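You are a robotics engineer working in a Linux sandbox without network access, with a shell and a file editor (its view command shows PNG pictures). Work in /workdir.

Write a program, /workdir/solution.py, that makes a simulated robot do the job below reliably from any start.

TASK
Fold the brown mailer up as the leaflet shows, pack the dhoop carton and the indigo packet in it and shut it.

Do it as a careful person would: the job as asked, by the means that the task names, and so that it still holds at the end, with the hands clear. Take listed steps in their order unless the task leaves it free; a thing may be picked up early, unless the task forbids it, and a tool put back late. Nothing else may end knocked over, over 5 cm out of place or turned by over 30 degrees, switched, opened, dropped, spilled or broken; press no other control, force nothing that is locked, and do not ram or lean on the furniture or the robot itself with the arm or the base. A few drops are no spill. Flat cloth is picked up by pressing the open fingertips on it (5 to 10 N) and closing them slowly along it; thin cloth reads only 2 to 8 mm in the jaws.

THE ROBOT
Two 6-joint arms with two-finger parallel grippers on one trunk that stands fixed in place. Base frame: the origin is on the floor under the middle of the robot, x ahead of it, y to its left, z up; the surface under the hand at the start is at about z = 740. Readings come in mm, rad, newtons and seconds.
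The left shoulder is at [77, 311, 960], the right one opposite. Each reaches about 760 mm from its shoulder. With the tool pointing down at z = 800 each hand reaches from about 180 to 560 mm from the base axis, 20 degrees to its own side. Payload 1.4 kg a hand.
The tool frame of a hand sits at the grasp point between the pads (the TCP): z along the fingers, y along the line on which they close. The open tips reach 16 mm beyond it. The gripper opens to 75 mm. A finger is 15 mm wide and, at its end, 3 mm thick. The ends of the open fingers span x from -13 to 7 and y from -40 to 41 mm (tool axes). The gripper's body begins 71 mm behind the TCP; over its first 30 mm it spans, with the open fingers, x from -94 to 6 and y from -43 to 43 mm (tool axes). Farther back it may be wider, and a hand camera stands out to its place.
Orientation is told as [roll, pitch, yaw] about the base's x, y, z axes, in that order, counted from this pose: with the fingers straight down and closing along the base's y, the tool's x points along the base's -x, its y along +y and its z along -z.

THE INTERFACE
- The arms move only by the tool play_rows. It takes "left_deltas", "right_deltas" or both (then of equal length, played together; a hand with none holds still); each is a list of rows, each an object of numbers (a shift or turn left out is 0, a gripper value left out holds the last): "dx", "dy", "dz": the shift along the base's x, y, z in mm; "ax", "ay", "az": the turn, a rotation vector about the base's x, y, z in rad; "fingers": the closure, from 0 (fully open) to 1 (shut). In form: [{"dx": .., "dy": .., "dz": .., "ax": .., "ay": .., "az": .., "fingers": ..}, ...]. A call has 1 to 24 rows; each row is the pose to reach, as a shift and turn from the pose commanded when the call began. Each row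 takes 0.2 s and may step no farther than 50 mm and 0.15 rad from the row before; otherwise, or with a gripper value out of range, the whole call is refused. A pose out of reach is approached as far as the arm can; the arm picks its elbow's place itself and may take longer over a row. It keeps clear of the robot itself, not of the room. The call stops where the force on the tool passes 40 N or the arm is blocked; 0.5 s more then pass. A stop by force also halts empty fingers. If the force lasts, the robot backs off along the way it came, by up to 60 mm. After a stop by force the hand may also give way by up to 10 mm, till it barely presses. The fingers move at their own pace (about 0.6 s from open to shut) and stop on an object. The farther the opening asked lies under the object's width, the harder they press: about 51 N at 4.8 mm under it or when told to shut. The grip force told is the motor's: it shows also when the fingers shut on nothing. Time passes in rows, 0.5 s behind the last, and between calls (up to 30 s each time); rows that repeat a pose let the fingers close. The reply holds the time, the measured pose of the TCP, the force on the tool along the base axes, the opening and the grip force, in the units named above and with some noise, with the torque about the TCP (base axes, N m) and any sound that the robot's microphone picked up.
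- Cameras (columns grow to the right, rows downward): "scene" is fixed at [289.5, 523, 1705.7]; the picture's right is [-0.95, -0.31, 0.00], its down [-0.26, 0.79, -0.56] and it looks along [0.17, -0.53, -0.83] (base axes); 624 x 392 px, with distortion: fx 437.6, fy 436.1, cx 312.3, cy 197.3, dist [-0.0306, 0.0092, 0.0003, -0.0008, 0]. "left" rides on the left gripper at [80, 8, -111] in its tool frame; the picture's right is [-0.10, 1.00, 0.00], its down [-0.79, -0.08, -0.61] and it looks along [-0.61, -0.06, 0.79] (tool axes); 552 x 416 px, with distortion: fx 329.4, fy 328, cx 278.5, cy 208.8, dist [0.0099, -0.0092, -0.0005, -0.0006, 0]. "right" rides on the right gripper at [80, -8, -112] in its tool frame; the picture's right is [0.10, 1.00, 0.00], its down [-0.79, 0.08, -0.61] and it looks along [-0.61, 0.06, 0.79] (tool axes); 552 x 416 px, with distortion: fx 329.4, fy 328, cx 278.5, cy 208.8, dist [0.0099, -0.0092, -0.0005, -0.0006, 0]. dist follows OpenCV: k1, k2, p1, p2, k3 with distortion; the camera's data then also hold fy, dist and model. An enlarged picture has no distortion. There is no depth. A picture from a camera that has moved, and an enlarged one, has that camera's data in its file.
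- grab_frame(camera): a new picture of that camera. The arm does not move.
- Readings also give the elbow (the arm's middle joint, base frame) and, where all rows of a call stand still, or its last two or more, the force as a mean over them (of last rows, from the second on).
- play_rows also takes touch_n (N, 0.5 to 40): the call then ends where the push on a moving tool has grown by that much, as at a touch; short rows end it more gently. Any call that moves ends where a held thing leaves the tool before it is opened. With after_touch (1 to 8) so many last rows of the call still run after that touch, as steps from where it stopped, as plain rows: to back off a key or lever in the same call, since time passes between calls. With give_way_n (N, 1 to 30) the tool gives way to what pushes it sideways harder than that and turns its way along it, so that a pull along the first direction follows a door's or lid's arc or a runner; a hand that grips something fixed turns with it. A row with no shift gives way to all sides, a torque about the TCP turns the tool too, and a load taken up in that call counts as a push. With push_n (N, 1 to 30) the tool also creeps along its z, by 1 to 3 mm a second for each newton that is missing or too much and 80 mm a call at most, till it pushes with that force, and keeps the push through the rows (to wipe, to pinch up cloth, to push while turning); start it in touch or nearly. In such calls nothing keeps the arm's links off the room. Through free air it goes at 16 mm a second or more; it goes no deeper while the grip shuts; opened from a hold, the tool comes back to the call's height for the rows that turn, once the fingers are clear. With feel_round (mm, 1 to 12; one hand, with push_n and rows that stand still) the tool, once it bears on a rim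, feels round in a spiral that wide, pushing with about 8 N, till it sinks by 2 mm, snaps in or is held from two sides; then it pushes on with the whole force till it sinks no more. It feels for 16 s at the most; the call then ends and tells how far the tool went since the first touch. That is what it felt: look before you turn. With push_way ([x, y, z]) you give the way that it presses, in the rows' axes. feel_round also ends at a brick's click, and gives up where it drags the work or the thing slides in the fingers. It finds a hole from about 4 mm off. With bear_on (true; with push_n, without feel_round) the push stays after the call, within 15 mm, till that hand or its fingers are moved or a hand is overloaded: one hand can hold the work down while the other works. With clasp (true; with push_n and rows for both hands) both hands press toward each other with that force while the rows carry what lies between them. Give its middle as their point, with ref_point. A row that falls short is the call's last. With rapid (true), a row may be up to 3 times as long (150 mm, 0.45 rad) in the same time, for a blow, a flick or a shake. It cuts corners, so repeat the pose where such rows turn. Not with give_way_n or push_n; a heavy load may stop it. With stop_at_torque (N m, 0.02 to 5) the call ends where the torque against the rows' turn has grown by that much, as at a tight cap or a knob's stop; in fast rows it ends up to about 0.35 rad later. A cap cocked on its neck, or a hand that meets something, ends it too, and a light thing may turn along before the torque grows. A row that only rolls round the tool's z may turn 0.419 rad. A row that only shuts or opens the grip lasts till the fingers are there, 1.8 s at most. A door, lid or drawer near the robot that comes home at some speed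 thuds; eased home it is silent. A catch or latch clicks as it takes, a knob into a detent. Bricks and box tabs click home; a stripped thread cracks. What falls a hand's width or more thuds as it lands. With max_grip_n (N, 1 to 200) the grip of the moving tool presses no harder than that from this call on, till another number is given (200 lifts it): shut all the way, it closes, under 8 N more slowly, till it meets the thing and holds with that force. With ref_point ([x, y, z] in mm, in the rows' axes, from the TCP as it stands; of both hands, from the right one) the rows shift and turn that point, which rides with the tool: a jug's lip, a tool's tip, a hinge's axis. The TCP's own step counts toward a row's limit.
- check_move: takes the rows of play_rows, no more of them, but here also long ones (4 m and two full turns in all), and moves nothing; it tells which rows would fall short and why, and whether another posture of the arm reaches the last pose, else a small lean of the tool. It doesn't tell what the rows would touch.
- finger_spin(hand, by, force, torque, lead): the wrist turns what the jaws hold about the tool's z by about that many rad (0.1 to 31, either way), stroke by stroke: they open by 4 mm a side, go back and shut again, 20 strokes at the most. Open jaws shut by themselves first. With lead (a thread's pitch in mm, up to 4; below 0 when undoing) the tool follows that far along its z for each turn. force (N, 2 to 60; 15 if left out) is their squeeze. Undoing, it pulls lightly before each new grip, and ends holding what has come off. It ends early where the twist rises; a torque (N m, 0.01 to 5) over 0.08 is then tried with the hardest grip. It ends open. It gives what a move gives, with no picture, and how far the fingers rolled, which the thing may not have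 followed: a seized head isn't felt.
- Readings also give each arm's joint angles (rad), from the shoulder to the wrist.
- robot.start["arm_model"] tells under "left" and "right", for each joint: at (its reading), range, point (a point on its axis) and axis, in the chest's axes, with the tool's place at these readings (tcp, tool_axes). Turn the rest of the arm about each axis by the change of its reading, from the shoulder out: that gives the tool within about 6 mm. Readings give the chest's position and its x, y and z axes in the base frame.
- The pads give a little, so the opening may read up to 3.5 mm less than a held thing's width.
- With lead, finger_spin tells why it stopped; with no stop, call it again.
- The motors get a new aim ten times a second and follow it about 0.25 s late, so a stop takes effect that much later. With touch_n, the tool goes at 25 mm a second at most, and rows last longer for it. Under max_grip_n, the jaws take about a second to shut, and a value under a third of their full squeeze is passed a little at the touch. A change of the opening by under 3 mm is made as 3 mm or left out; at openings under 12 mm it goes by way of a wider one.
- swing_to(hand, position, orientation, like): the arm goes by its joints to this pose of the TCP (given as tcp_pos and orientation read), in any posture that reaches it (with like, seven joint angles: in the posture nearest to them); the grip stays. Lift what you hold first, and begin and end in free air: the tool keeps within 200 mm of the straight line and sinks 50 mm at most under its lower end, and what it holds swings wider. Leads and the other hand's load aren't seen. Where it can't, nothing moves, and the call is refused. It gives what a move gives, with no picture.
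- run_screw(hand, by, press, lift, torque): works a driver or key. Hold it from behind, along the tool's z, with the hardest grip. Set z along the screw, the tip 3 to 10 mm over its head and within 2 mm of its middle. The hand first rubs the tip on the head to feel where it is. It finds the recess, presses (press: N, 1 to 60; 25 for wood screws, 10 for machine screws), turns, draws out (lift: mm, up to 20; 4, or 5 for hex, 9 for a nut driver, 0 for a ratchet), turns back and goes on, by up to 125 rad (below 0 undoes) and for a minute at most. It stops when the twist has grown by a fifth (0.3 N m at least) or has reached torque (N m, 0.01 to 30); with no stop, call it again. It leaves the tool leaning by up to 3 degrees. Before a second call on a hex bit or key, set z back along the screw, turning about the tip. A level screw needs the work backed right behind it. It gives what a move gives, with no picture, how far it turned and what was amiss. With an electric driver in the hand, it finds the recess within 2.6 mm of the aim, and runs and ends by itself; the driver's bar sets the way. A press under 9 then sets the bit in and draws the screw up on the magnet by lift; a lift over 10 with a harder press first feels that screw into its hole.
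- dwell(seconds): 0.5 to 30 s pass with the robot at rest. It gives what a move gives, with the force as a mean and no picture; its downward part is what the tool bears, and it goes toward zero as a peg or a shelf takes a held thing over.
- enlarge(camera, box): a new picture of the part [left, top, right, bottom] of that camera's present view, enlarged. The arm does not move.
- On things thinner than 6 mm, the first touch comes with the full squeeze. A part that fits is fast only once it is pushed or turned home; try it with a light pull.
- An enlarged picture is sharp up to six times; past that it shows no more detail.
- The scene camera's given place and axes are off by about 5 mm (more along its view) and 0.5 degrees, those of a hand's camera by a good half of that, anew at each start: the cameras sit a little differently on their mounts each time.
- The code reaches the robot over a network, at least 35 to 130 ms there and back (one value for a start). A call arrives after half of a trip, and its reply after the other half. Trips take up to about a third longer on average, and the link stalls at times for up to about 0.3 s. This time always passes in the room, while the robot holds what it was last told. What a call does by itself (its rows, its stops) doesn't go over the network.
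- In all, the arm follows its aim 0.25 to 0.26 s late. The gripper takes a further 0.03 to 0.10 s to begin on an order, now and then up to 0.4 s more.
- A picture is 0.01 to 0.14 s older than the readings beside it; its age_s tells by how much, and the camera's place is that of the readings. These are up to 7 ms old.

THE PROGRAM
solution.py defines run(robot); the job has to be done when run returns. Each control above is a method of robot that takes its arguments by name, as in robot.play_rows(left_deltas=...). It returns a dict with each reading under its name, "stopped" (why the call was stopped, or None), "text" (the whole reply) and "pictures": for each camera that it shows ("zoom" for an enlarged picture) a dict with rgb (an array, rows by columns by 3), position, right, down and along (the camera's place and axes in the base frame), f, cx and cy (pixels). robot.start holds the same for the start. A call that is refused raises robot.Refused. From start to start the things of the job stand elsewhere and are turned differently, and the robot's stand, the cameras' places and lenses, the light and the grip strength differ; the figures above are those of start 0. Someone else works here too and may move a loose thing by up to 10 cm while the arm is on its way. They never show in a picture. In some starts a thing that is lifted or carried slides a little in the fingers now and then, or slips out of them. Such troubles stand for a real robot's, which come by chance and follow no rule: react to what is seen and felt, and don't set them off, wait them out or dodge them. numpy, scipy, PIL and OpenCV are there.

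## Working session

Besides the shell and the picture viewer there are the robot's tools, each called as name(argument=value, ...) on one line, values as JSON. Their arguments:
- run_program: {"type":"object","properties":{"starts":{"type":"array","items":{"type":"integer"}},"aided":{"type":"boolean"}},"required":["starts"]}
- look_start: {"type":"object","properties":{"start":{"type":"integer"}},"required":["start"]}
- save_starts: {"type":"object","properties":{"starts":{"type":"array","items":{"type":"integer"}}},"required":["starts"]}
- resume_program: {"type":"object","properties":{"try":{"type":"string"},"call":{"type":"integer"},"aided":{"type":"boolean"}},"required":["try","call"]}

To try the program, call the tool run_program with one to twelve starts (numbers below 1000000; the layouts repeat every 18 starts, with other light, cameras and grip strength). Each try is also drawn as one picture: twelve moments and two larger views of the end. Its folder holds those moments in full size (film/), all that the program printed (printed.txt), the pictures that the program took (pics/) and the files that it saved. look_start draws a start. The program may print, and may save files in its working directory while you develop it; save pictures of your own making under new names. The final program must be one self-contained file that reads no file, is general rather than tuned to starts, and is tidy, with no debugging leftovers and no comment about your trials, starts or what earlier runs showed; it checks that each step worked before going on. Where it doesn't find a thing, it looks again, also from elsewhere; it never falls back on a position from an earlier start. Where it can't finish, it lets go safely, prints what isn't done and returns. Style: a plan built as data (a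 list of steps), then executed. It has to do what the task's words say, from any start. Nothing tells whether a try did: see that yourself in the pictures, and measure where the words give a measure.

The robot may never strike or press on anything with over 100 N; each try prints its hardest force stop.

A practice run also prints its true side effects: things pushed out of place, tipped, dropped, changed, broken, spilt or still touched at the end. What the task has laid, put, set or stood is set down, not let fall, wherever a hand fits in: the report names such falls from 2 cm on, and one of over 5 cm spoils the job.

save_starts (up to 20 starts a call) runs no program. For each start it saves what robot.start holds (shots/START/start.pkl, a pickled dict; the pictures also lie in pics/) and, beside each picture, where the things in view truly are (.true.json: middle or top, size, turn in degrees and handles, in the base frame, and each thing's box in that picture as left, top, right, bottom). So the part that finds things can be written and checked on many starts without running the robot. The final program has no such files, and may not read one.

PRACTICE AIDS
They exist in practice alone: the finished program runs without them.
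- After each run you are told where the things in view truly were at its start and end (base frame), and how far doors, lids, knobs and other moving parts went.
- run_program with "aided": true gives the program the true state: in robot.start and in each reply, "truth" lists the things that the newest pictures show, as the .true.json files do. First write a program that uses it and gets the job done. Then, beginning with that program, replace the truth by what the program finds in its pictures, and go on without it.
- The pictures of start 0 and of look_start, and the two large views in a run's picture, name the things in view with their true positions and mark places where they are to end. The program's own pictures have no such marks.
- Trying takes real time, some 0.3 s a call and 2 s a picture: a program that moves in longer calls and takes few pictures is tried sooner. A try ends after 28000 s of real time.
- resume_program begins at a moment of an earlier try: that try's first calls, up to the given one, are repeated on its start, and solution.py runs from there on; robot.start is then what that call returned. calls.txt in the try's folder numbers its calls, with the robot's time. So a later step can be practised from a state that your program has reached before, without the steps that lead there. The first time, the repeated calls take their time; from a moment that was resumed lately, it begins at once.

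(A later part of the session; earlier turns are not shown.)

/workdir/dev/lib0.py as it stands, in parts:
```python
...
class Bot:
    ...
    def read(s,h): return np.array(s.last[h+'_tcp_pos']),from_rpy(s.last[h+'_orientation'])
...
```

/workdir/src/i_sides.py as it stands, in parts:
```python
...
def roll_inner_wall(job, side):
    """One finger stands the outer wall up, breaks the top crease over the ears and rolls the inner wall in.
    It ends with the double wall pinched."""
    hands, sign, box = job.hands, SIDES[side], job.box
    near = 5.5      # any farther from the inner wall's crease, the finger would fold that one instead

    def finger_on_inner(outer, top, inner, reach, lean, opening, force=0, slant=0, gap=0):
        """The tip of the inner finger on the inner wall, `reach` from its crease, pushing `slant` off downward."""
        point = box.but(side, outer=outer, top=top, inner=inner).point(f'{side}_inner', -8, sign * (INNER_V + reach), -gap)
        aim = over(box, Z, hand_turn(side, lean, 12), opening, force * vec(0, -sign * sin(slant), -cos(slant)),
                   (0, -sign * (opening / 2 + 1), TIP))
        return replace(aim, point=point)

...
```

```bash
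cd /workdir; cat src/j_pack.py src/k_lid.py; tail -5 src/z_plan.py; cat b; cat rep
```

```text
# ---------------------------------------------------------------------------------------------------
# Steps: the things to be packed
# ---------------------------------------------------------------------------------------------------

GENTLE = 8       # the grip on an item
HOVER = 120      # the distance from which an item is looked at before and after it is handled
PLAIN_GRASPS = [(flip, ahead, 0) for ahead in (15, 0, 30, 45) for flip in (0, 180)]
SKEW_GRASPS = [(flip, ahead, lean) for lean in (0, 10, -10, 20, -20) for ahead in (0, 15, 30, -15, -30) for flip in (0, 180)]


def by_sides(place, grasp, opening=None, rise=0):
    """The aim that has an item's long sides between the fingertips."""
    flip, ahead, lean = grasp
    turn = place[:3, :3] @ about(Z, flip) @ about(X, lean) @ about(Y, -ahead) @ DOWN
    return Aim(apply(place, (0, 0, 7 + rise)), turn, opening, contact=(0, 0, TIP))


def way_to_item(place, grasp):
    return [by_sides(place, grasp, WIDEST).backed(distance) for distance in (HOVER, 0)]


def turned_like(place, other):
    """The same place of an item, with its ends named so that they point as in another."""
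    return place if place[:3, 0] @ other[:3, 0] > 0 else place @ pose(about(Z, 180))


def nearer_hand(job, point):
    return 'left' if point[1] > job.lane else 'right'


def easy_to_pack(job, place):
    arm = job.hands.arms[nearer_hand(job, place[:3, 3])]
    return any(min(map(arm.room, way_to_item(place, grasp))) > 4 for grasp in PLAIN_GRASPS)


def clearance(job, points):
    """How far some points stay from where the blank and the hands on it will be during the folding."""
    box, place = job.box, placed(job, 340)
    body, flaps, hands = (-128, 295, 148), (-64, 64, 236), (-50, 75, 275)       # least u, greatest u, greatest |v|
    zones = [(box, hands), (place, hands), (place.but(x=place['x'] + 45), hands)]
    zones += product(way_between(box, place), (body, flaps))
    gaps = []
    for shape, (near, far, wide) in zones:
        u, v, _ = apply(np.linalg.inv(shape.ground), points).T
        gaps.append(np.max([near - u, u - far, np.abs(v) - wide], axis=0).min(axis=0))
    return np.min(gaps, axis=0)


def look_at(job, spot):
    """A view of a spot on the table, from a camera that is clear of the shelf under the shoulders."""
    side = nearer_hand(job, spot)
    aims = [lookout(side, spot, *choice) for choice in product((380, 310), (10, 30, -10, -30), (10, 25, -10), (0, -50, 50))]
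    aims = [replace(aim, contact=aim.contact + 40 * X) for aim in aims]
    aims = [aim for aim in aims if apply(aim.pose, CAMERA)[0] > SHELF_FRONT + 25]
    job.hands.travel({side: job.hands.arms[side].easiest(aims, lambda aim: [aim]), OTHER[side]: stand_by(OTHER[side])})
    return job.eyes.view(side)


def spots_on(side):
    return [vec(x, y * SIDES[side], TABLE) for y in (300, 120) for x in (450, 520, 380, 590, 310, 240)]


def find_item(job, item):
    """Searches the table for an item, first where it was seen last."""
    last = [job.items[item][:3, 3]] if item in job.items else []
    for spot in last + spots_on(item.side) + spots_on(OTHER[item.side]):
        place = find_in_view(look_at(job, spot), item, spot)
        if place is not None:
            job.items[item] = place
            return place
    raise Trouble(f'the {item.name} is not to be seen')


def pick_up(job, item, grasps):
    """Grips an item once a close look has shown that it still lies where it did. Returns hand and grasp."""
    hands = job.hands
    for _ in range(4):
        place = job.items[item]
        side = nearer_hand(job, place[:3, 3])
        grasp = hands.arms[side].easiest(grasps, partial(way_to_item, place))
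        hands.travel({side: way_to_item(place, grasp)[0], OTHER[side]: stand_by(OTHER[side])}, rest=3)
        seen = find_in_view(job.eyes.view(side), item, place[:3, 3])
        if seen is None:
            seen = find_item(job, item)
        job.items[item] = seen = turned_like(seen, place)
        if np.abs(item.corners(seen) - item.corners(place)).max() < 20:
            break
    else:
        raise Trouble(f'the {item.name} does not show in one place')
    aim = by_sides(seen, grasp, WIDEST)
    hands.move({side: [aim.backed(45)]}, rest=0)
    hands.move({side: [aim]}, step=15, rest=2)
    if hands.tool(side)[2, 3] > aim.pose[2, 3] + 9:
        raise Trouble(f'the fingers did not get down beside the {item.name}')
    hands.insist(side, aim)
    hands.pinch([side], *item.widths, GENTLE)
    job.load = item, side, grasp
    return side, grasp


def put_down(job, place):
    """Lowers the carried item to `place`, and draws the fingers up along it."""
    hands, (item, side, grasp) = job.hands, job.load
    hands.move({side: [by_sides(place, grasp, rise=12)]}, step=20, rest=2)
    hands.check_grip([side], *item.widths)
    hands.move({side: [by_sides(place, grasp)]}, step=6, rest=2)
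    hands.insist(side, by_sides(place, grasp), within=1.5)
    job.load, job.items[item] = None, place
    hands.set_jaws([side], item.size[1] + 7, rest=2)
    hands.move({side: [by_sides(place, grasp, rise=rise) for rise in (25, 100)]}, step=20, rest=0)


def put_back(job):
    """Returns an item that is still in the hand to where it was taken from."""
    if job.load and job.hands.opening(job.load[1]) > job.load[0].widths[0]:
        item, side, grasp = job.load
        here = job.hands.here(side)
        job.hands.move({side: [here.shifted((TABLE + 125 - here.point[2]) * Z)]}, step=20, rest=0)
        job.hands.travel({side: by_sides(job.items[item], grasp, rise=100)})
        put_down(job, job.items[item])
    job.load = None


def free_places(job, item, side):
    """Places for an item on the bare table: first those out of the way, the nearest of them ahead."""
    here, grown = job.items[item], replace(item, size=np.add(item.size, 36))
    places = [pose(about(Z, turn) @ here[:3, :3], (x, job.lane + SIDES[side] * y, TABLE))
              for turn, x, y in product((0, 30, -30, 60, -60), range(300, 600, 15), range(180, 480, 15))]
    bare = np.zeros((len(places), 49))
    for spot in spots_on(side)[:3]:
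        view = look_at(job, spot)
        points = np.array([grown.footprint(place) for place in places])
        bare += sample(bare_table(view), view.project(points.reshape(-1, 3))[0].reshape(-1, 49, 2))
    footprints = np.array([item.footprint(place) for place in places])
    x = footprints[..., 0]
    usable = (bare.min(axis=1) > 0.5) & (x.min(axis=1) > job.room[0] + 20) & (x.max(axis=1) < job.room[1] + 10)
    merits = np.minimum(clearance(job, footprints), 20) - 0.03 * np.abs(footprints - item.footprint(here)).max(axis=(1, 2))
    return [places[index] for index in np.argsort(-merits) if usable[index] and merits[index] > -10]


def set_aside(job, item):
    """Moves an item to a better place, if it is in the way or hard to take and there is one."""
    hands, here = job.hands, find_item(job, item)
    if easy_to_pack(job, here) and clearance(job, item.footprint(here)) > 0:
        return
    places = free_places(job, item, nearer_hand(job, here[:3, 3]))
    if not places:
        return
    side, grasp = pick_up(job, item, PLAIN_GRASPS + SKEW_GRASPS)
    here = job.items[item]
    places = [turned_like(place, here) for place in places]
    place = next((place for place in places
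                  if hands.arms[side].room(by_sides(place, grasp)) > 4 and easy_to_pack(job, place)), here)
    hands.move({side: [by_sides(each, grasp, rise=22) for each in (here, place)]}, step=25, rest=0)
    put_down(job, place)
    find_item(job, item)


def clear_the_way(job, item):
    set_aside(job, item)
    job.cleared.add(item)


def lay_in(job, item):
    """Lays an item crosswise into the middle of the mailer, on top of what is there."""
    hands, level = job.hands, 2 * HALF_CARD + sum(each.size[2] for each in job.packed)
    if not easy_to_pack(job, find_item(job, item)):
        set_aside(job, item)
    side, grasp = pick_up(job, item, PLAIN_GRASPS)
    sign, other = SIDES[side], OTHER[side]

    def place():
        return job.box.ground @ pose(about(Z, grasp[0] - 90 * sign), level * Z)

    def carried(v, height):
        return by_sides(place(), grasp, rise=height - level).shifted(sign * v * job.box.ground[:3, 1])

    hands.move({side: [by_sides(job.items[item], grasp, rise=40)]}, step=20, rest=0)
    hands.check_grip([side], *item.widths)
    hands.travel({side: carried(225, 40), other: lookout(other, apply(job.box.ground, (10, 0, 30)))})
    job.look(sides=[other])
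    hands.check_grip([side], *item.widths)
    hands.move({side: [carried(205, 86), carried(0, 86)], other: [stand_by(other)] * 2}, step=30, rest=2)
    hands.check_grip([side], *item.widths)
    hands.insist(side, carried(0, 86), (1, 1, 0), within=2.5)
    put_down(job, place())


def lies_inside(job, item):
    """Looks into the mailer from one place after another, till an item shows there."""
    job.look_over()
    for ahead, side in product((-10, 15), SIDES):
        job.hands.travel({side: lookout(side, apply(job.box.ground, (0, 0, 30)), 320, 15, ahead),
                          OTHER[side]: stand_by(OTHER[side])})
        if share_inside(job.eyes.view(side), item, job.box) > 0.25:
            return True
    return False


def pack(job, item):
    if not (job.attempt and lies_inside(job, item)):
        lay_in(job, item)
        if not lies_inside(job, item):
            raise Trouble(f'the {item.name} is not in the mailer')
    job.packed.append(item)


# ---------------------------------------------------------------------------------------------------
# Steps: the lid
# ---------------------------------------------------------------------------------------------------

WING_SWEEP = ((0, 55, 1), (20, 55, 3.5), (45, 55, 3.5), (70, 55, 3), (95, 55, 3), (120, 52, 3),
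              (140, 38, 2), (160, 24, 1))      # angle, opening, force
RAISED, ENTERED = 40, 67                      # the lid's angle as the tuck flap is bent, and once that is in


def on_lid(box, side, s, v, off=0):
    """The point `s` from the lid's crease and `v` to a side, `off` the lid toward its inside."""
    return box.point('lid', LID_U + s, SIDES[side] * v, HALF_CARD + off)


def along_lid(box, side, slant=74, skew=0):
    """The tool's turn in the plane of the lid, pointing in from a side; `skew` eases the wrist."""
    return box.axes('lid') @ pointing((-cos(slant), -sin(slant) * SIDES[side], -sin(skew)), -X)


def standing(box, angle):
    """The mailer with its lid at an angle from the table."""
    return box.but(lid=angle - box['back'])


def by_lid_edge(box, opening=0, force=(0, 0, 0)):
    return Aim(on_lid(box, 'right', 68, 84), along_lid(box, 'right'), opening, force)


def by_folded_wing(box, side, force=(0, 0, 0)):
    return Aim(on_lid(box, side, 58, 56, 1.5), along_lid(box, side), 0, force, TIP * Z)


def behind_wing(box, side, angle, opening, force=0, gap=0):
    """The tip of the finger that is on the lid's inside, on the outside of a wing."""
    wing, turn = f'{side}_wing', along_lid(box, side)
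    box = box.but(**{wing: angle})
    return Aim(box.point(wing, LID_U + 58, SIDES[side] * (WING_V + 35), -1 - gap), turn, opening,
               force * box.axes(wing)[:, 2], (0, np.sign(turn[:, 1] @ box.axes('lid')[:, 2]) * (opening / 2 + 1), TIP))


def aside(box, side, aim):
    """An aim drawn back from the lid."""
    return replace(aim.backed(55), turn=along_lid(box, side, skew=10))


def come_beside_lid(job):
    box = standing(job.box, max(88, job.box['back'] + job.box['lid']))
    job.hands.travel({side: over(box, (10, 250 * sign, 240), hand_turn(side, 35, 10)) for side, sign in SIDES.items()}, rest=0)
    job.hands.travel({side: Aim(on_lid(box, side, 90, 205), along_lid(box, side, 62, 10), 60) for side in SIDES})


def bring_to_middle(job):
    hold_wall(job, 'left')
    job.carry(way_between(job.box, placed(job, 395, y=0))[1:], down=1, step=12)
    lift_off(job, 'left')
    job.look_over()


def in_the_middle(job):
    return lies_at(job.box, placed(job, 395, y=0), 21)


def raise_lid(job):
    """The right hand grips the lid across the crease of its wing, and stands it up."""
    hands, box = job.hands, job.box
    angle = box['back'] + box['lid']
    meeting = by_lid_edge(standing(box, angle + 3), 60)
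    hands.move({'right': [aside(standing(box, max(angle, 82)), 'right', meeting.backed(17)),
                          replace(meeting, turn=along_lid(standing(box, max(angle, 72)), 'right', skew=4))]})
    angles = np.linspace(max(angle, 64), 94, 4)
    hands.move({'right': [by_lid_edge(standing(box, angles[0]))]}, rest=3)
    hands.check_grip(['right'])
    hands.move({'right': [by_lid_edge(standing(box, each), force=-Z) for each in angles[1:]]})
    job.box = standing(box, 94)


def pinch_wings(job, sides, holder=None):
    """Sweeps wings over and pinches them to the lid. The push on a single one is taken up by the other hand."""
    hands, box = job.hands, job.box
    first = max(0, min(box[f'{side}_wing'] for side in sides) - 5)
    behind = {side: behind_wing(box, side, first, 55, gap=15) for side in sides}
    hands.move({side: [aside(box, side, aim), aim] for side, aim in behind.items()})
    sweeps = {side: [behind_wing(box, side, *each) for each in WING_SWEEP if each[0] >= first] for side in sides}
    if holder:
        sweeps[OTHER[sides[0]]] = [holder.pushing(holder.force - 0.6 * aim.force, aim.point) for aim in sweeps[sides[0]]]
    hands.move(sweeps, step=9)
    hands.move({side: [by_folded_wing(box, side)] for side in sides}, rest=4)
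    hands.check_grip(sides, 3.2, 10)
    job.box = box.but(**{f'{side}_wing': 172 for side in sides})


def fold_wings(job):
    """Folds both wings flat onto the lid. The left hand keeps its pinch, and with it the lid."""
    hands = job.hands
    job.look_over()
    if job.box['lid'] < 0 and not in_the_middle(job):
        bring_to_middle(job)
    come_beside_lid(job)
    if job.box['right_wing'] > 45:
        pinch_wings(job, list(SIDES))
    else:
        raise_lid(job)
        pinch_wings(job, ['left'], by_lid_edge(job.box, force=-0.5 * Z))
        hands.move({'right': [by_lid_edge(job.box, AJAR)]}, rest=2)
        hands.move({'right': [aside(job.box, 'right', by_lid_edge(job.box, AJAR).backed(35))]})
        pinch_wings(job, ['right'], by_folded_wing(job.box, 'left', 0 * Z))
    hands.wait(SETTING_TIME)
    leaving = [behind_wing(job.box, 'right', *each) for each in ((150, 40), (125, 55), (100, 60), (100, 60, 0, 20))]
    hands.move({'right': leaving + [aside(job.box, 'right', leaving[-1])]}, step=15)
    job.box = job.box.but(right_wing=103)
    job.note_hold('left')


def behind_flap(box, lid, flap, reach=47, force=0, gap=0):
    """The right fingertips on the outside of the tuck flap, `reach` from its crease."""
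    box = box.but(lid=lid, flap=flap)
    ahead = np.interp(lid + min(flap, 115), (40, 150, 175), (15, 45, 60))
    return Aim(box.point('flap', FLAP_U + reach, 10, HALF_CARD - 5 - gap),
               box.ground[:3, :3] @ hand_turn('right', 25, ahead), 0, force * box.axes('flap')[:, 2], TIP * Z)


def on_top(box, lid, s, force=0, gap=0):
    """The right fingertips on the outside of the lid."""
    box = box.but(lid=lid)
    return Aim(on_lid(box, 'right', s, 5, -2 - gap), box.ground[:3, :3] @ hand_turn('right', 15, 15), 0,
               force * (box.axes('lid')[:, 2] - Z) / 2, TIP * Z)


def tuck_flap_in(job):
    """The right hand bends the tuck flap against the wings, and keeps it there as the left lowers the lid."""
    hands, box = job.hands, job.box
    hold = np.linalg.inv(box.frame('lid')) @ hands.tool('left')

    def push(*path):
        sweep = [behind_flap(box, *each) for each in path]
        tools = [box.but(lid=each[0]).frame('lid') @ hold for each in path]
        hands.move({'right': sweep, 'left': [Aim(tool[:3, 3], tool[:3, :3], 0).pushing(-2 * Z - aim.force, aim.point)
                                             for tool, aim in zip(tools, sweep)]}, step=12)

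    def flap_felt():
        s, _, off = apply(hold @ np.linalg.inv(hands.tool('left')) @ hands.tool('right'), TIP * Z)
        return np.degrees(np.arctan2(off - HALF_CARD, s - FLAP_U)) + 6

    lid, flap, force = box['lid'], box['flap'], 3.5
    hands.travel({'right': behind_flap(box, lid, flap, 70, gap=35).shifted(-100 * Y)}, rest=0)
    hands.move({'right': [behind_flap(box, lid, flap, gap=gap) for gap in (25, 8)]}, rest=2)
    hands.insist('right', behind_flap(box, lid, flap, gap=8))
    for _ in range(20):
        push((lid, flap + 14, 47 - flap / 25, force))
        before, flap = flap, flap_felt()
        force = min(force + 1, 8) if flap < before + 5 else 3.5
        if flap > 103:
            break
    else:
        raise Trouble('the tuck flap does not bend')
    push((lid, 125, 42, 6.5))
    push((50, 128, 40, 7))
    push((56, 128, 38, 7), (60, 128, 36, 7))
    push((64, 122, 32, 6), (ENTERED + 1, 112, 28, 4))
    push((ENTERED + 1, 100, 28, 0, 15), (ENTERED + 1, 100, -65, 0, 35))
    entered = box.but(lid=ENTERED, flap=101)
    job.look_over(entered, sides=['right'], others=[entered.but(flap=60), entered.but(lid=58)])


def shut_lid(job):
    """The left hand brings the lid down by its folded wing. Once the flap is in, the right hand takes over."""
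    hands = job.hands
    if 'left' not in job.holds:
        fold_wings(job)
    for _ in range(3):
        box = placed(job, 450, y=0, lid=RAISED, flap=min(job.box['flap'], 60))
        hands.move({'left': [by_folded_wing(each, 'left', -2 * Z) for each in way_between(job.box.but(lid=RAISED), box)[2:]],
                    'right': [over(box, (-20, -230, 220), hand_turn('right', 35, 10), contact=TIP * Z)] * 3}, step=25)
        job.look_over(box, sides=['right'], flap=20, lid=5)
        tuck_flap_in(job)
        if job.box['flap'] > 85 and job.box['lid'] > ENTERED - 5:
            break
    else:
        raise Trouble('the tuck flap does not go in')
    box, lid = job.box, job.box['lid']
    hands.travel({'right': on_top(box, lid, 26, gap=50)}, rest=0)
    hands.move({'right': [on_top(box, lid, 26, gap=12)]}, step=15, rest=0)
    hands.move({'right': [on_top(box, lid, 26, 7)]}, step=6)
    del job.holds['left']
    hands.move({'left': [hands.here('left')]}, step=10)
    leaving = hands.here('left', 22)
    leaving = Aim(apply(leaving.pose, TIP * Z), about(box.ground[:3, 0], 12) @ leaving.turn, 22, contact=TIP * Z)
    hands.move({'left': [leaving]}, step=5, rest=2)
    hands.move({'left': [leaving.backed(70), over(box, (0, 220, 150), hand_turn('left', 50, 20), contact=TIP * Z)]}, step=12)
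    for lid, force in ((75, 11), (83, 15), (90, 20)):
        hands.move({'right': [on_top(box, lid, 26, force)]}, step=6)
    hands.move({'right': [on_top(box, 90, 26, gap=25), on_top(box, 90, 92, gap=25)]}, step=20, rest=0)
    hands.move({'right': [on_top(box, 90, 92), on_top(box, 90, 92, 10)]}, step=6, rest=3)
    hands.move({'right': [on_top(box, 90, 92, gap=5), on_top(box, 90, 92, gap=80)]}, step=20)
    shut = box.but(lid=90, flap=90, left_wing=100, right_wing=100)
    job.look_over(shut, others=[shut.but(lid=70, flap=100), shut.but(lid=54, flap=60)])
    for index, step in enumerate(PLAN):
        if not carry_out(job, step):
            let_go(job)
            print('Not done:', '; '.join(each.name for each in PLAN[index:]))
            break
#!/usr/bin/env python3
"""./b [final] [runs/0xx:step words[@call]] [key=value ...] [+dev/x.py]  builds solution.py"""
import sys,glob,pickle,os,zlib,base64
os.chdir('/workdir'); src=''.join(open(f).read() for f in sorted(glob.glob('src/[a-z]_*.py'))).rstrip()+'\n'; opt={}; state=replay=None; extra=''
for a in sys.argv[1:]:
    if a[0]=='+': extra+=open(a[1:]).read()
    elif '=' in a: k,v=a.split('=',1); opt[k]=int(v) if v.isdigit() else v
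    elif ':' in a:
        a,_,at=a.partition('@'); d,n=a.split(':'); d=glob.glob(d+'*')[0]; state=[m for k,m in pickle.load(open(d+'/state.pkl','rb')).items() if n in k][0]; call=state['calls']
        if at:
            ev=[]; f=open(d+'/events.pkl','rb')
            while f.peek(1): ev.append(pickle.load(f))
            ev=[e for e in ev if call<e[0]<=int(at)]; call=ev[-1][0]; replay=base64.b64encode(zlib.compress(pickle.dumps(ev))).decode()
        print('resume',d,call,state['name'])
if 'final' not in sys.argv: src+=f'OPT={opt!r}\nSTATE={state!r}\nREPLAY={replay!r}\n'+open('dev/wrap.py').read()+extra
open('solution.py','w').write(src)
#!/usr/bin/env python3
"""./rep [NNN] : one compact report per start"""
import sys,glob,re,os
os.chdir('/workdir'); n=sys.argv[1] if len(sys.argv)>1 else sorted(os.listdir('runs'))[-1][:3]
for d in sorted(glob.glob(f'runs/{n}*')):
    if not os.path.exists(d+'/log.txt'): continue
    L=open(d+'/log.txt').read().split('\n'); out=[]; call=''
    for l in L:
        if m:=re.search(r'(?:call|look|>>|item|inside) (\d+)',l): call=m[1]
        if l.startswith(('!!','CRASH')): out.append(f'   @{call} '+l[:170])
        elif 'thud' in l or 'truth used' in l: out.append('   '+l.strip()[:120])
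    st=[l for l in L if l.startswith('==')]; lk=[l for l in L if l.startswith(' look')]
    print(d[5:],st[-1][3:] if st else '',L[-2][:20]); print('\n'.join(out[:8]),end='\n'*bool(out))
    if lk: print('   last',re.sub(r' [lr](fe|be|o)=(8[7-9]|9[01])\b','',lk[-1])[6:200])
```

```bash
cd /workdir; ./b spy=1; cat dev/wrap.py | head -150
```

```text
# ======================= development wrapper =======================
import sys as _sys, types as _types, pickle as _pickle, io as _io, os as _os, time as _time, traceback as _tb, base64 as _b64, zlib as _zlib
_m=_types.ModuleType('sol'); _m.__dict__.update(globals()); _sys.modules['sol']=_m
for _c in list(globals().values()):
    if isinstance(_c,type) and _c.__module__==Trouble.__module__ and _c is not Trouble: _c.__module__='sol'
_NAME={'front':'front wall','back':'back wall','lid':'lid','flap':'tuck flap'}; _SH={'front':'F','back':'B','lid':'L','flap':'T'}
for _s in SIDES:
    for _k,_n,_h in(('front_ear','front ear','fe'),('back_ear','back ear','be'),('wing','lid wing','w'),('outer','outer wall','o'),('top','wall top','t'),('inner','inner wall','i')):
        _NAME[f'{_s}_{_k}']=f'{_s} {_n}'; _SH[f'{_s}_{_k}']=_s[0]+_h
def _log(*a):
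    open('log.txt','a').write(' '.join(str(np.round(x,1).tolist()) if isinstance(x,(np.ndarray,float,np.floating)) else str(x) for x in a)+'\n')
def _where():
    f=[x for x in _tb.extract_stack() if x.filename==_tb.extract_stack()[-1].filename and not x.name.startswith(('_','<')) and x.name not in('g','play','move','travel','run','carry_out','look','look_over','set_jaws')]
    return '/'.join(x.name for x in f[-2:])
def print(*a): _log('!!',*a)
_REPLAY=_pickle.loads(_zlib.decompress(_b64.b64decode(REPLAY))) if REPLAY else []
def _record(r,kind,value):
    if not r.dry: _pickle.dump((r.calls,kind,value),open('events.pkl','ab'))
def _replayed(r,kind):
    r.calls,k,value=_REPLAY.pop(0); assert k==kind,(r.calls,k,kind); _record(r,k,value)
    if not _REPLAY: _log('-- live after call',r.calls)
    return value
class _Proxy:
    def __init__(s,r): s.r=r; s.start=r.start; s.Refused=r.Refused; s.calls=0; s.fresh={}; s.shape=None; s.dry=type(r).__name__=='Fake'
    def __getattr__(s,k):
        f=getattr(s.r,k)
        def g(**kw):
            if _REPLAY: return _replayed(s,k)
            s.calls+=1; r=f(**kw)
            if k!='grab_frame': _record(s,k,{a:b for a,b in r.items() if a not in('pictures','truth','arm_model')})
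            if k=='grab_frame':
                for t in r.get('truth',[]): s.fresh[t['name'].replace('brown mailer ','').strip('{}')]=t
            else:
                s.fresh={}
                extra=[l for l in r['text'].split('\n') if not l.startswith(('clock','left_','right_','chest','left joints','right joints','stops so far'))]
                if extra and k!='dwell': _log('  >>',s.calls,_where(),' | '.join(extra)[:260])
            return r
        return g
def _true_shape(T,guess):
    H={n:T[k] for n,k in _NAME.items() if k in T}
    if not H: return None
    g=Shape(guess,**{n:t['now'] for n,t in H.items()}); free=PLACE+[n for n in CREASES if n not in H]; free.remove('pitch')
    def make(x): return g.but(pitch=x[0],**dict(zip(free,x[1:])))
    def err(x):
        s=make(x); e=[(x[1:][5:]-[g[n] for n in free[5:]])*.02,[x[3]*.1]]
        for n,t in H.items():
            p=PANELS[n]; ax=s.axes(n)@(p.outward[1],-p.outward[0],0); o=np.array(p.outline); u=(o[0,0]+o[-1,0])/2 if p.crease[0]==0 else p.crease[0]
            d=s.point(n,u,p.crease[1])-t['pivot']; a=np.array(t['axis']); a=a*np.sign(a@ax)
            if 'ear' in n or 'wing' in n: d=d-ax*(d@ax)
            e+=[d,(ax-a)*100]
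        return np.concatenate(e)
    return make(least_squares(err,[g['pitch']+.01]+[g[n] for n in free]).x),set(H)
def _text(s,seen=None,ref=None):
    t='%.0f,%.0f,%.0f y%.1f p%.0f r%.0f '%tuple(s[n] for n in PLACE)
    return t+' '.join('%s=%.0f'%(_SH[n],s[n])+('(%+.0f)'%(ref[n]-s[n]) if ref and abs(ref[n]-s[n])>2.5 else '') for n in CREASES if (abs(s[n])>1.5 or ref and abs(ref[n])>2.5) and (seen is None or n in seen))
def _truth(job,guess):
    r=job.hands.robot; t=_true_shape(r.fresh,Shape(r.shape or guess,**{n:guess[n] for n in PLACE}))
    if t: r.shape=t[0]
    return t
def _spy(job,tag=''):
    r=job.hands.robot
    if r.dry or _REPLAY or not OPT.get('spy'): return
    r.grab_frame(camera='scene'); t=_truth(job,job.box)
    if t:
        s=t[0]; tabs=[f'{h[0]}tab v%.1f z%.1f o%.1f t%.1f'%(*np.abs(apply(np.linalg.inv(s.frame('floor'))@s.frame(h+'_inner'),(0,SIDES[h]*(INNER_V+65.8),1.5))[1:]),s[h+'_outer'],s[h+'_top']) for h in SIDES if s[h+'_inner']+s[h+'_top']>140 and h not in job.latched]
        _log('   spy',tag,*(['F%.1f B%.1f z%.0f r%.0f'%(s['front'],s['back'],s['z'],s['roll'])]+tabs if tabs and OPT.get('tabs') else [_text(*t)]))
_views=[]; _view0=Eyes.view
def _view(s,side):
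    if _REPLAY: return None
    v=_view0(s,side); _views.append((s.robot.calls,side,v.camera.copy(),[p.astype('f4') for p in s.hands.parts(side)[:-3]+s.hands.parts(OTHER[side])])); return v
_look0=Job.look
def _look(job,*a,**k):
    r=job.hands.robot
    if _REPLAY:
        box,fit=_replayed(r,'look'); job.box=Shape(box)
        if isinstance(fit,str): raise Trouble(fit)
        return fit
    try: fit=_look1(job,*a,**k)
    except Trouble as e: _record(r,'look',(dict(job.box),str(e))); raise
    _record(r,'look',(dict(job.box),fit and _types.SimpleNamespace(quality=fit.quality,seen=fit.seen))); return fit
def _look1(job,expected=None,*a,**k):
    r=job.hands.robot; expected=expected or job.box; _views.clear(); t0=_time.time(); fit=bad=None
    try: fit=_look0(job,expected,*a,**k)
    except Trouble as e: bad=e
    t=_truth(job,job.box); q='q%.2f n%d'%(fit.quality,fit.seen.sum()) if fit else 'FAILED'
    if t: d=np.linalg.inv(t[0].ground)@job.box.ground; _log(' look',r.calls,_where(),q,'err[%.1f %.1f %.1f]'%(d[0,3],d[1,3],job.box['yaw']-t[0]['yaw']),_text(*t,job.box))
    else: _log(' look',r.calls,_where(),q,'est',_text(job.box))
    _pickle.dump(dict(views=list(_views),expected=dict(expected),doubts={a:b for a,b in k.items() if a!='others'},where=_where(),got=dict(job.box),truth=t and dict(t[0]),seen=t and t[1],things=r.fresh,holds=list(job.holds)),open('look%04d.pkl'%r.calls,'wb'))
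    if t and OPT.get('truth') and (bad or OPT['truth']>1 or np.hypot(*d[:2,3])>12): _log('  (truth used)'); job.box=Shape(job.box,**{n:t[0][n] for n in['x','y','yaw',*t[1]]}); return fit
    if bad: raise bad
    return fit
_find0=find_in_view
def find_in_view(view,item,near):
    if _REPLAY: return _replayed(_RB[0],'item')
    P=_find0(view,item,near); r=_RB[0]; _record(r,'item',P); t=r.fresh.get(item.name); s='none'
    if P is not None: s='%.0f,%.0f y%.0f'%(*P[:2,3],np.degrees(np.arctan2(P[1,0],P[0,0])))
    if t: s+=' true %s y%s t%s'%(t['centre'],t.get('yaw'),t.get('tilt'))
    _log(' item',r.calls,_where(),item.name[:5],s); _pickle.dump(dict(view=_views[-1],item=item.name,got=P,truth=t),open('item%04d.pkl'%r.calls,'wb')); return P
_RB=[]; _share0=share_inside
def share_inside(view,item,box):
    r=_RB[0]
    if _REPLAY: return _replayed(r,'share')
    x=1 if r.dry else _share0(view,item,box); _record(r,'share',x); t=r.fresh.get(item.name); _log(' inside',r.calls,item.name[:5],'%.2f'%x,t and 'true %s y%s t%s'%(apply(np.linalg.inv(box.ground),t['centre']).round(),t.get('yaw'),t.get('tilt'))); return x
_play0=Hands.play
def _play(s,stations,*a,**k):
    _play0(s,stations,*a,**k)
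    if OPT.get('spy',0)>1 and OPT.get('in','') in _where(): _spy(s.robot.job)
    if OPT.get('moves') and not s.robot.dry and not _REPLAY and OPT.get('in','') in _where(): _log('    mv',s.robot.calls,_where(),*[x for h in stations for x in(h[0],apply(np.linalg.inv(s.robot.job.box.ground)@s.tool(h),(0,0,TIP)).round().astype(int),'e',(s.read_pose(h)-s.commanded[h])[:3,3].round().astype(int),'F',np.round(s.readings[h+'_ft_force']).astype(int),'w%.1f g%.0f'%(s.opening(h),s.readings[h+'_grip_force']))])
_wait0=Hands.wait
def _wait(s,sec): _wait0(s,sec); _spy(s.robot.job,'wait')
Eyes.view,Job.look,Hands.play,Hands.wait=_view,_look,_play,_wait
_solve0=solve_calibration; Arm.base=np.eye(4)
def solve_calibration(*a):
    r=_solve0(*a); _log(' cal',len(r[3]),r[3],{h:np.degrees(o.offsets).round(1).tolist() for h,o in r[0].items()},_text(r[2])); return r
Item.__hash__=lambda s:hash(s.name); Item.__eq__=lambda a,b:a.name==b.name
class _Pk(_pickle.Pickler):
    def persistent_id(s,o): return 'robot' if isinstance(o,_Proxy) else None
_marks={}; _carry0=carry_out; _Job0=Job; _run0=run
class _Stop(BaseException): pass
def carry_out(job,step):
    r=job.hands.robot; r.job=job
    if STATE and not _marks and (OPT.get('at') or STATE['name']) not in step.name: return True
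    f=_io.BytesIO(); job.hands.readings={k:v for k,v in job.hands.readings.items() if k not in('pictures','truth','arm_model')}; mh=job.__dict__.pop('mishaps'); _Pk(f).dump((job,r.shape)); job.mishaps=mh
    _marks[step.name]=dict(name=step.name,calls=r.calls,job=f.getvalue()); _pickle.dump(_marks,open('state.pkl','wb'))
    if OPT.get('stop') and OPT['stop'] in step.name: raise _Stop
    _log('==',step.name,'call',r.calls,'t=%.0f'%job.hands.readings['clock'],'real %.0f'%(_time.time()-_T0))
    if r.dry: r.r.step=step.name; r.r.job=job
    return _carry0(job,step)
def Job(robot):
    if not STATE: return _Job0(robot)
    u=_pickle.Unpickler(_io.BytesIO(STATE['job'])); u.persistent_load=lambda p:robot; job,robot.shape=u.load(); robot.calls=STATE['calls']
    job.__dict__={'cleared':set(),'items':{},'packed':[],'load':None,**job.__dict__,'mishaps':(Trouble,robot.Refused)}
    _it={i.name:i for i in(DHOOP,INDIGO)}; job.items={_it[k.name]:v for k,v in job.items.items()}; job.packed=[_it[k.name] for k in job.packed]
    if robot.dry: robot.r.place(job)
    return job
def run(robot):
    global _T0; _T0=_time.time()
    _RB[:]=[_Proxy(robot)]
    try: _run0(_RB[0])
    except _Stop: _log('stopped')
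    except Exception as e: _log('CRASH',repr(e),' < '.join('%s:%d'%(x.name,x.lineno) for x in _tb.extract_tb(e.__traceback__)[::-1][:5])); _sys.stdout.write('CRASH')
    _log('end real %.0f'%(_time.time()-_T0))
```

```bash
cd /workdir; sed -i 's/near = 5.5      #/near = 6.5      #/' src/i_sides.py; grep -n "LOOSE" src/*.py; ./b spy=1; python3 -c "import ast;ast.parse(open('solution.py').read())"
```

```text
src/i_sides.py:5:LOOSE = 13    # the opening that keeps a double wall together but leaves the ears in it free
```

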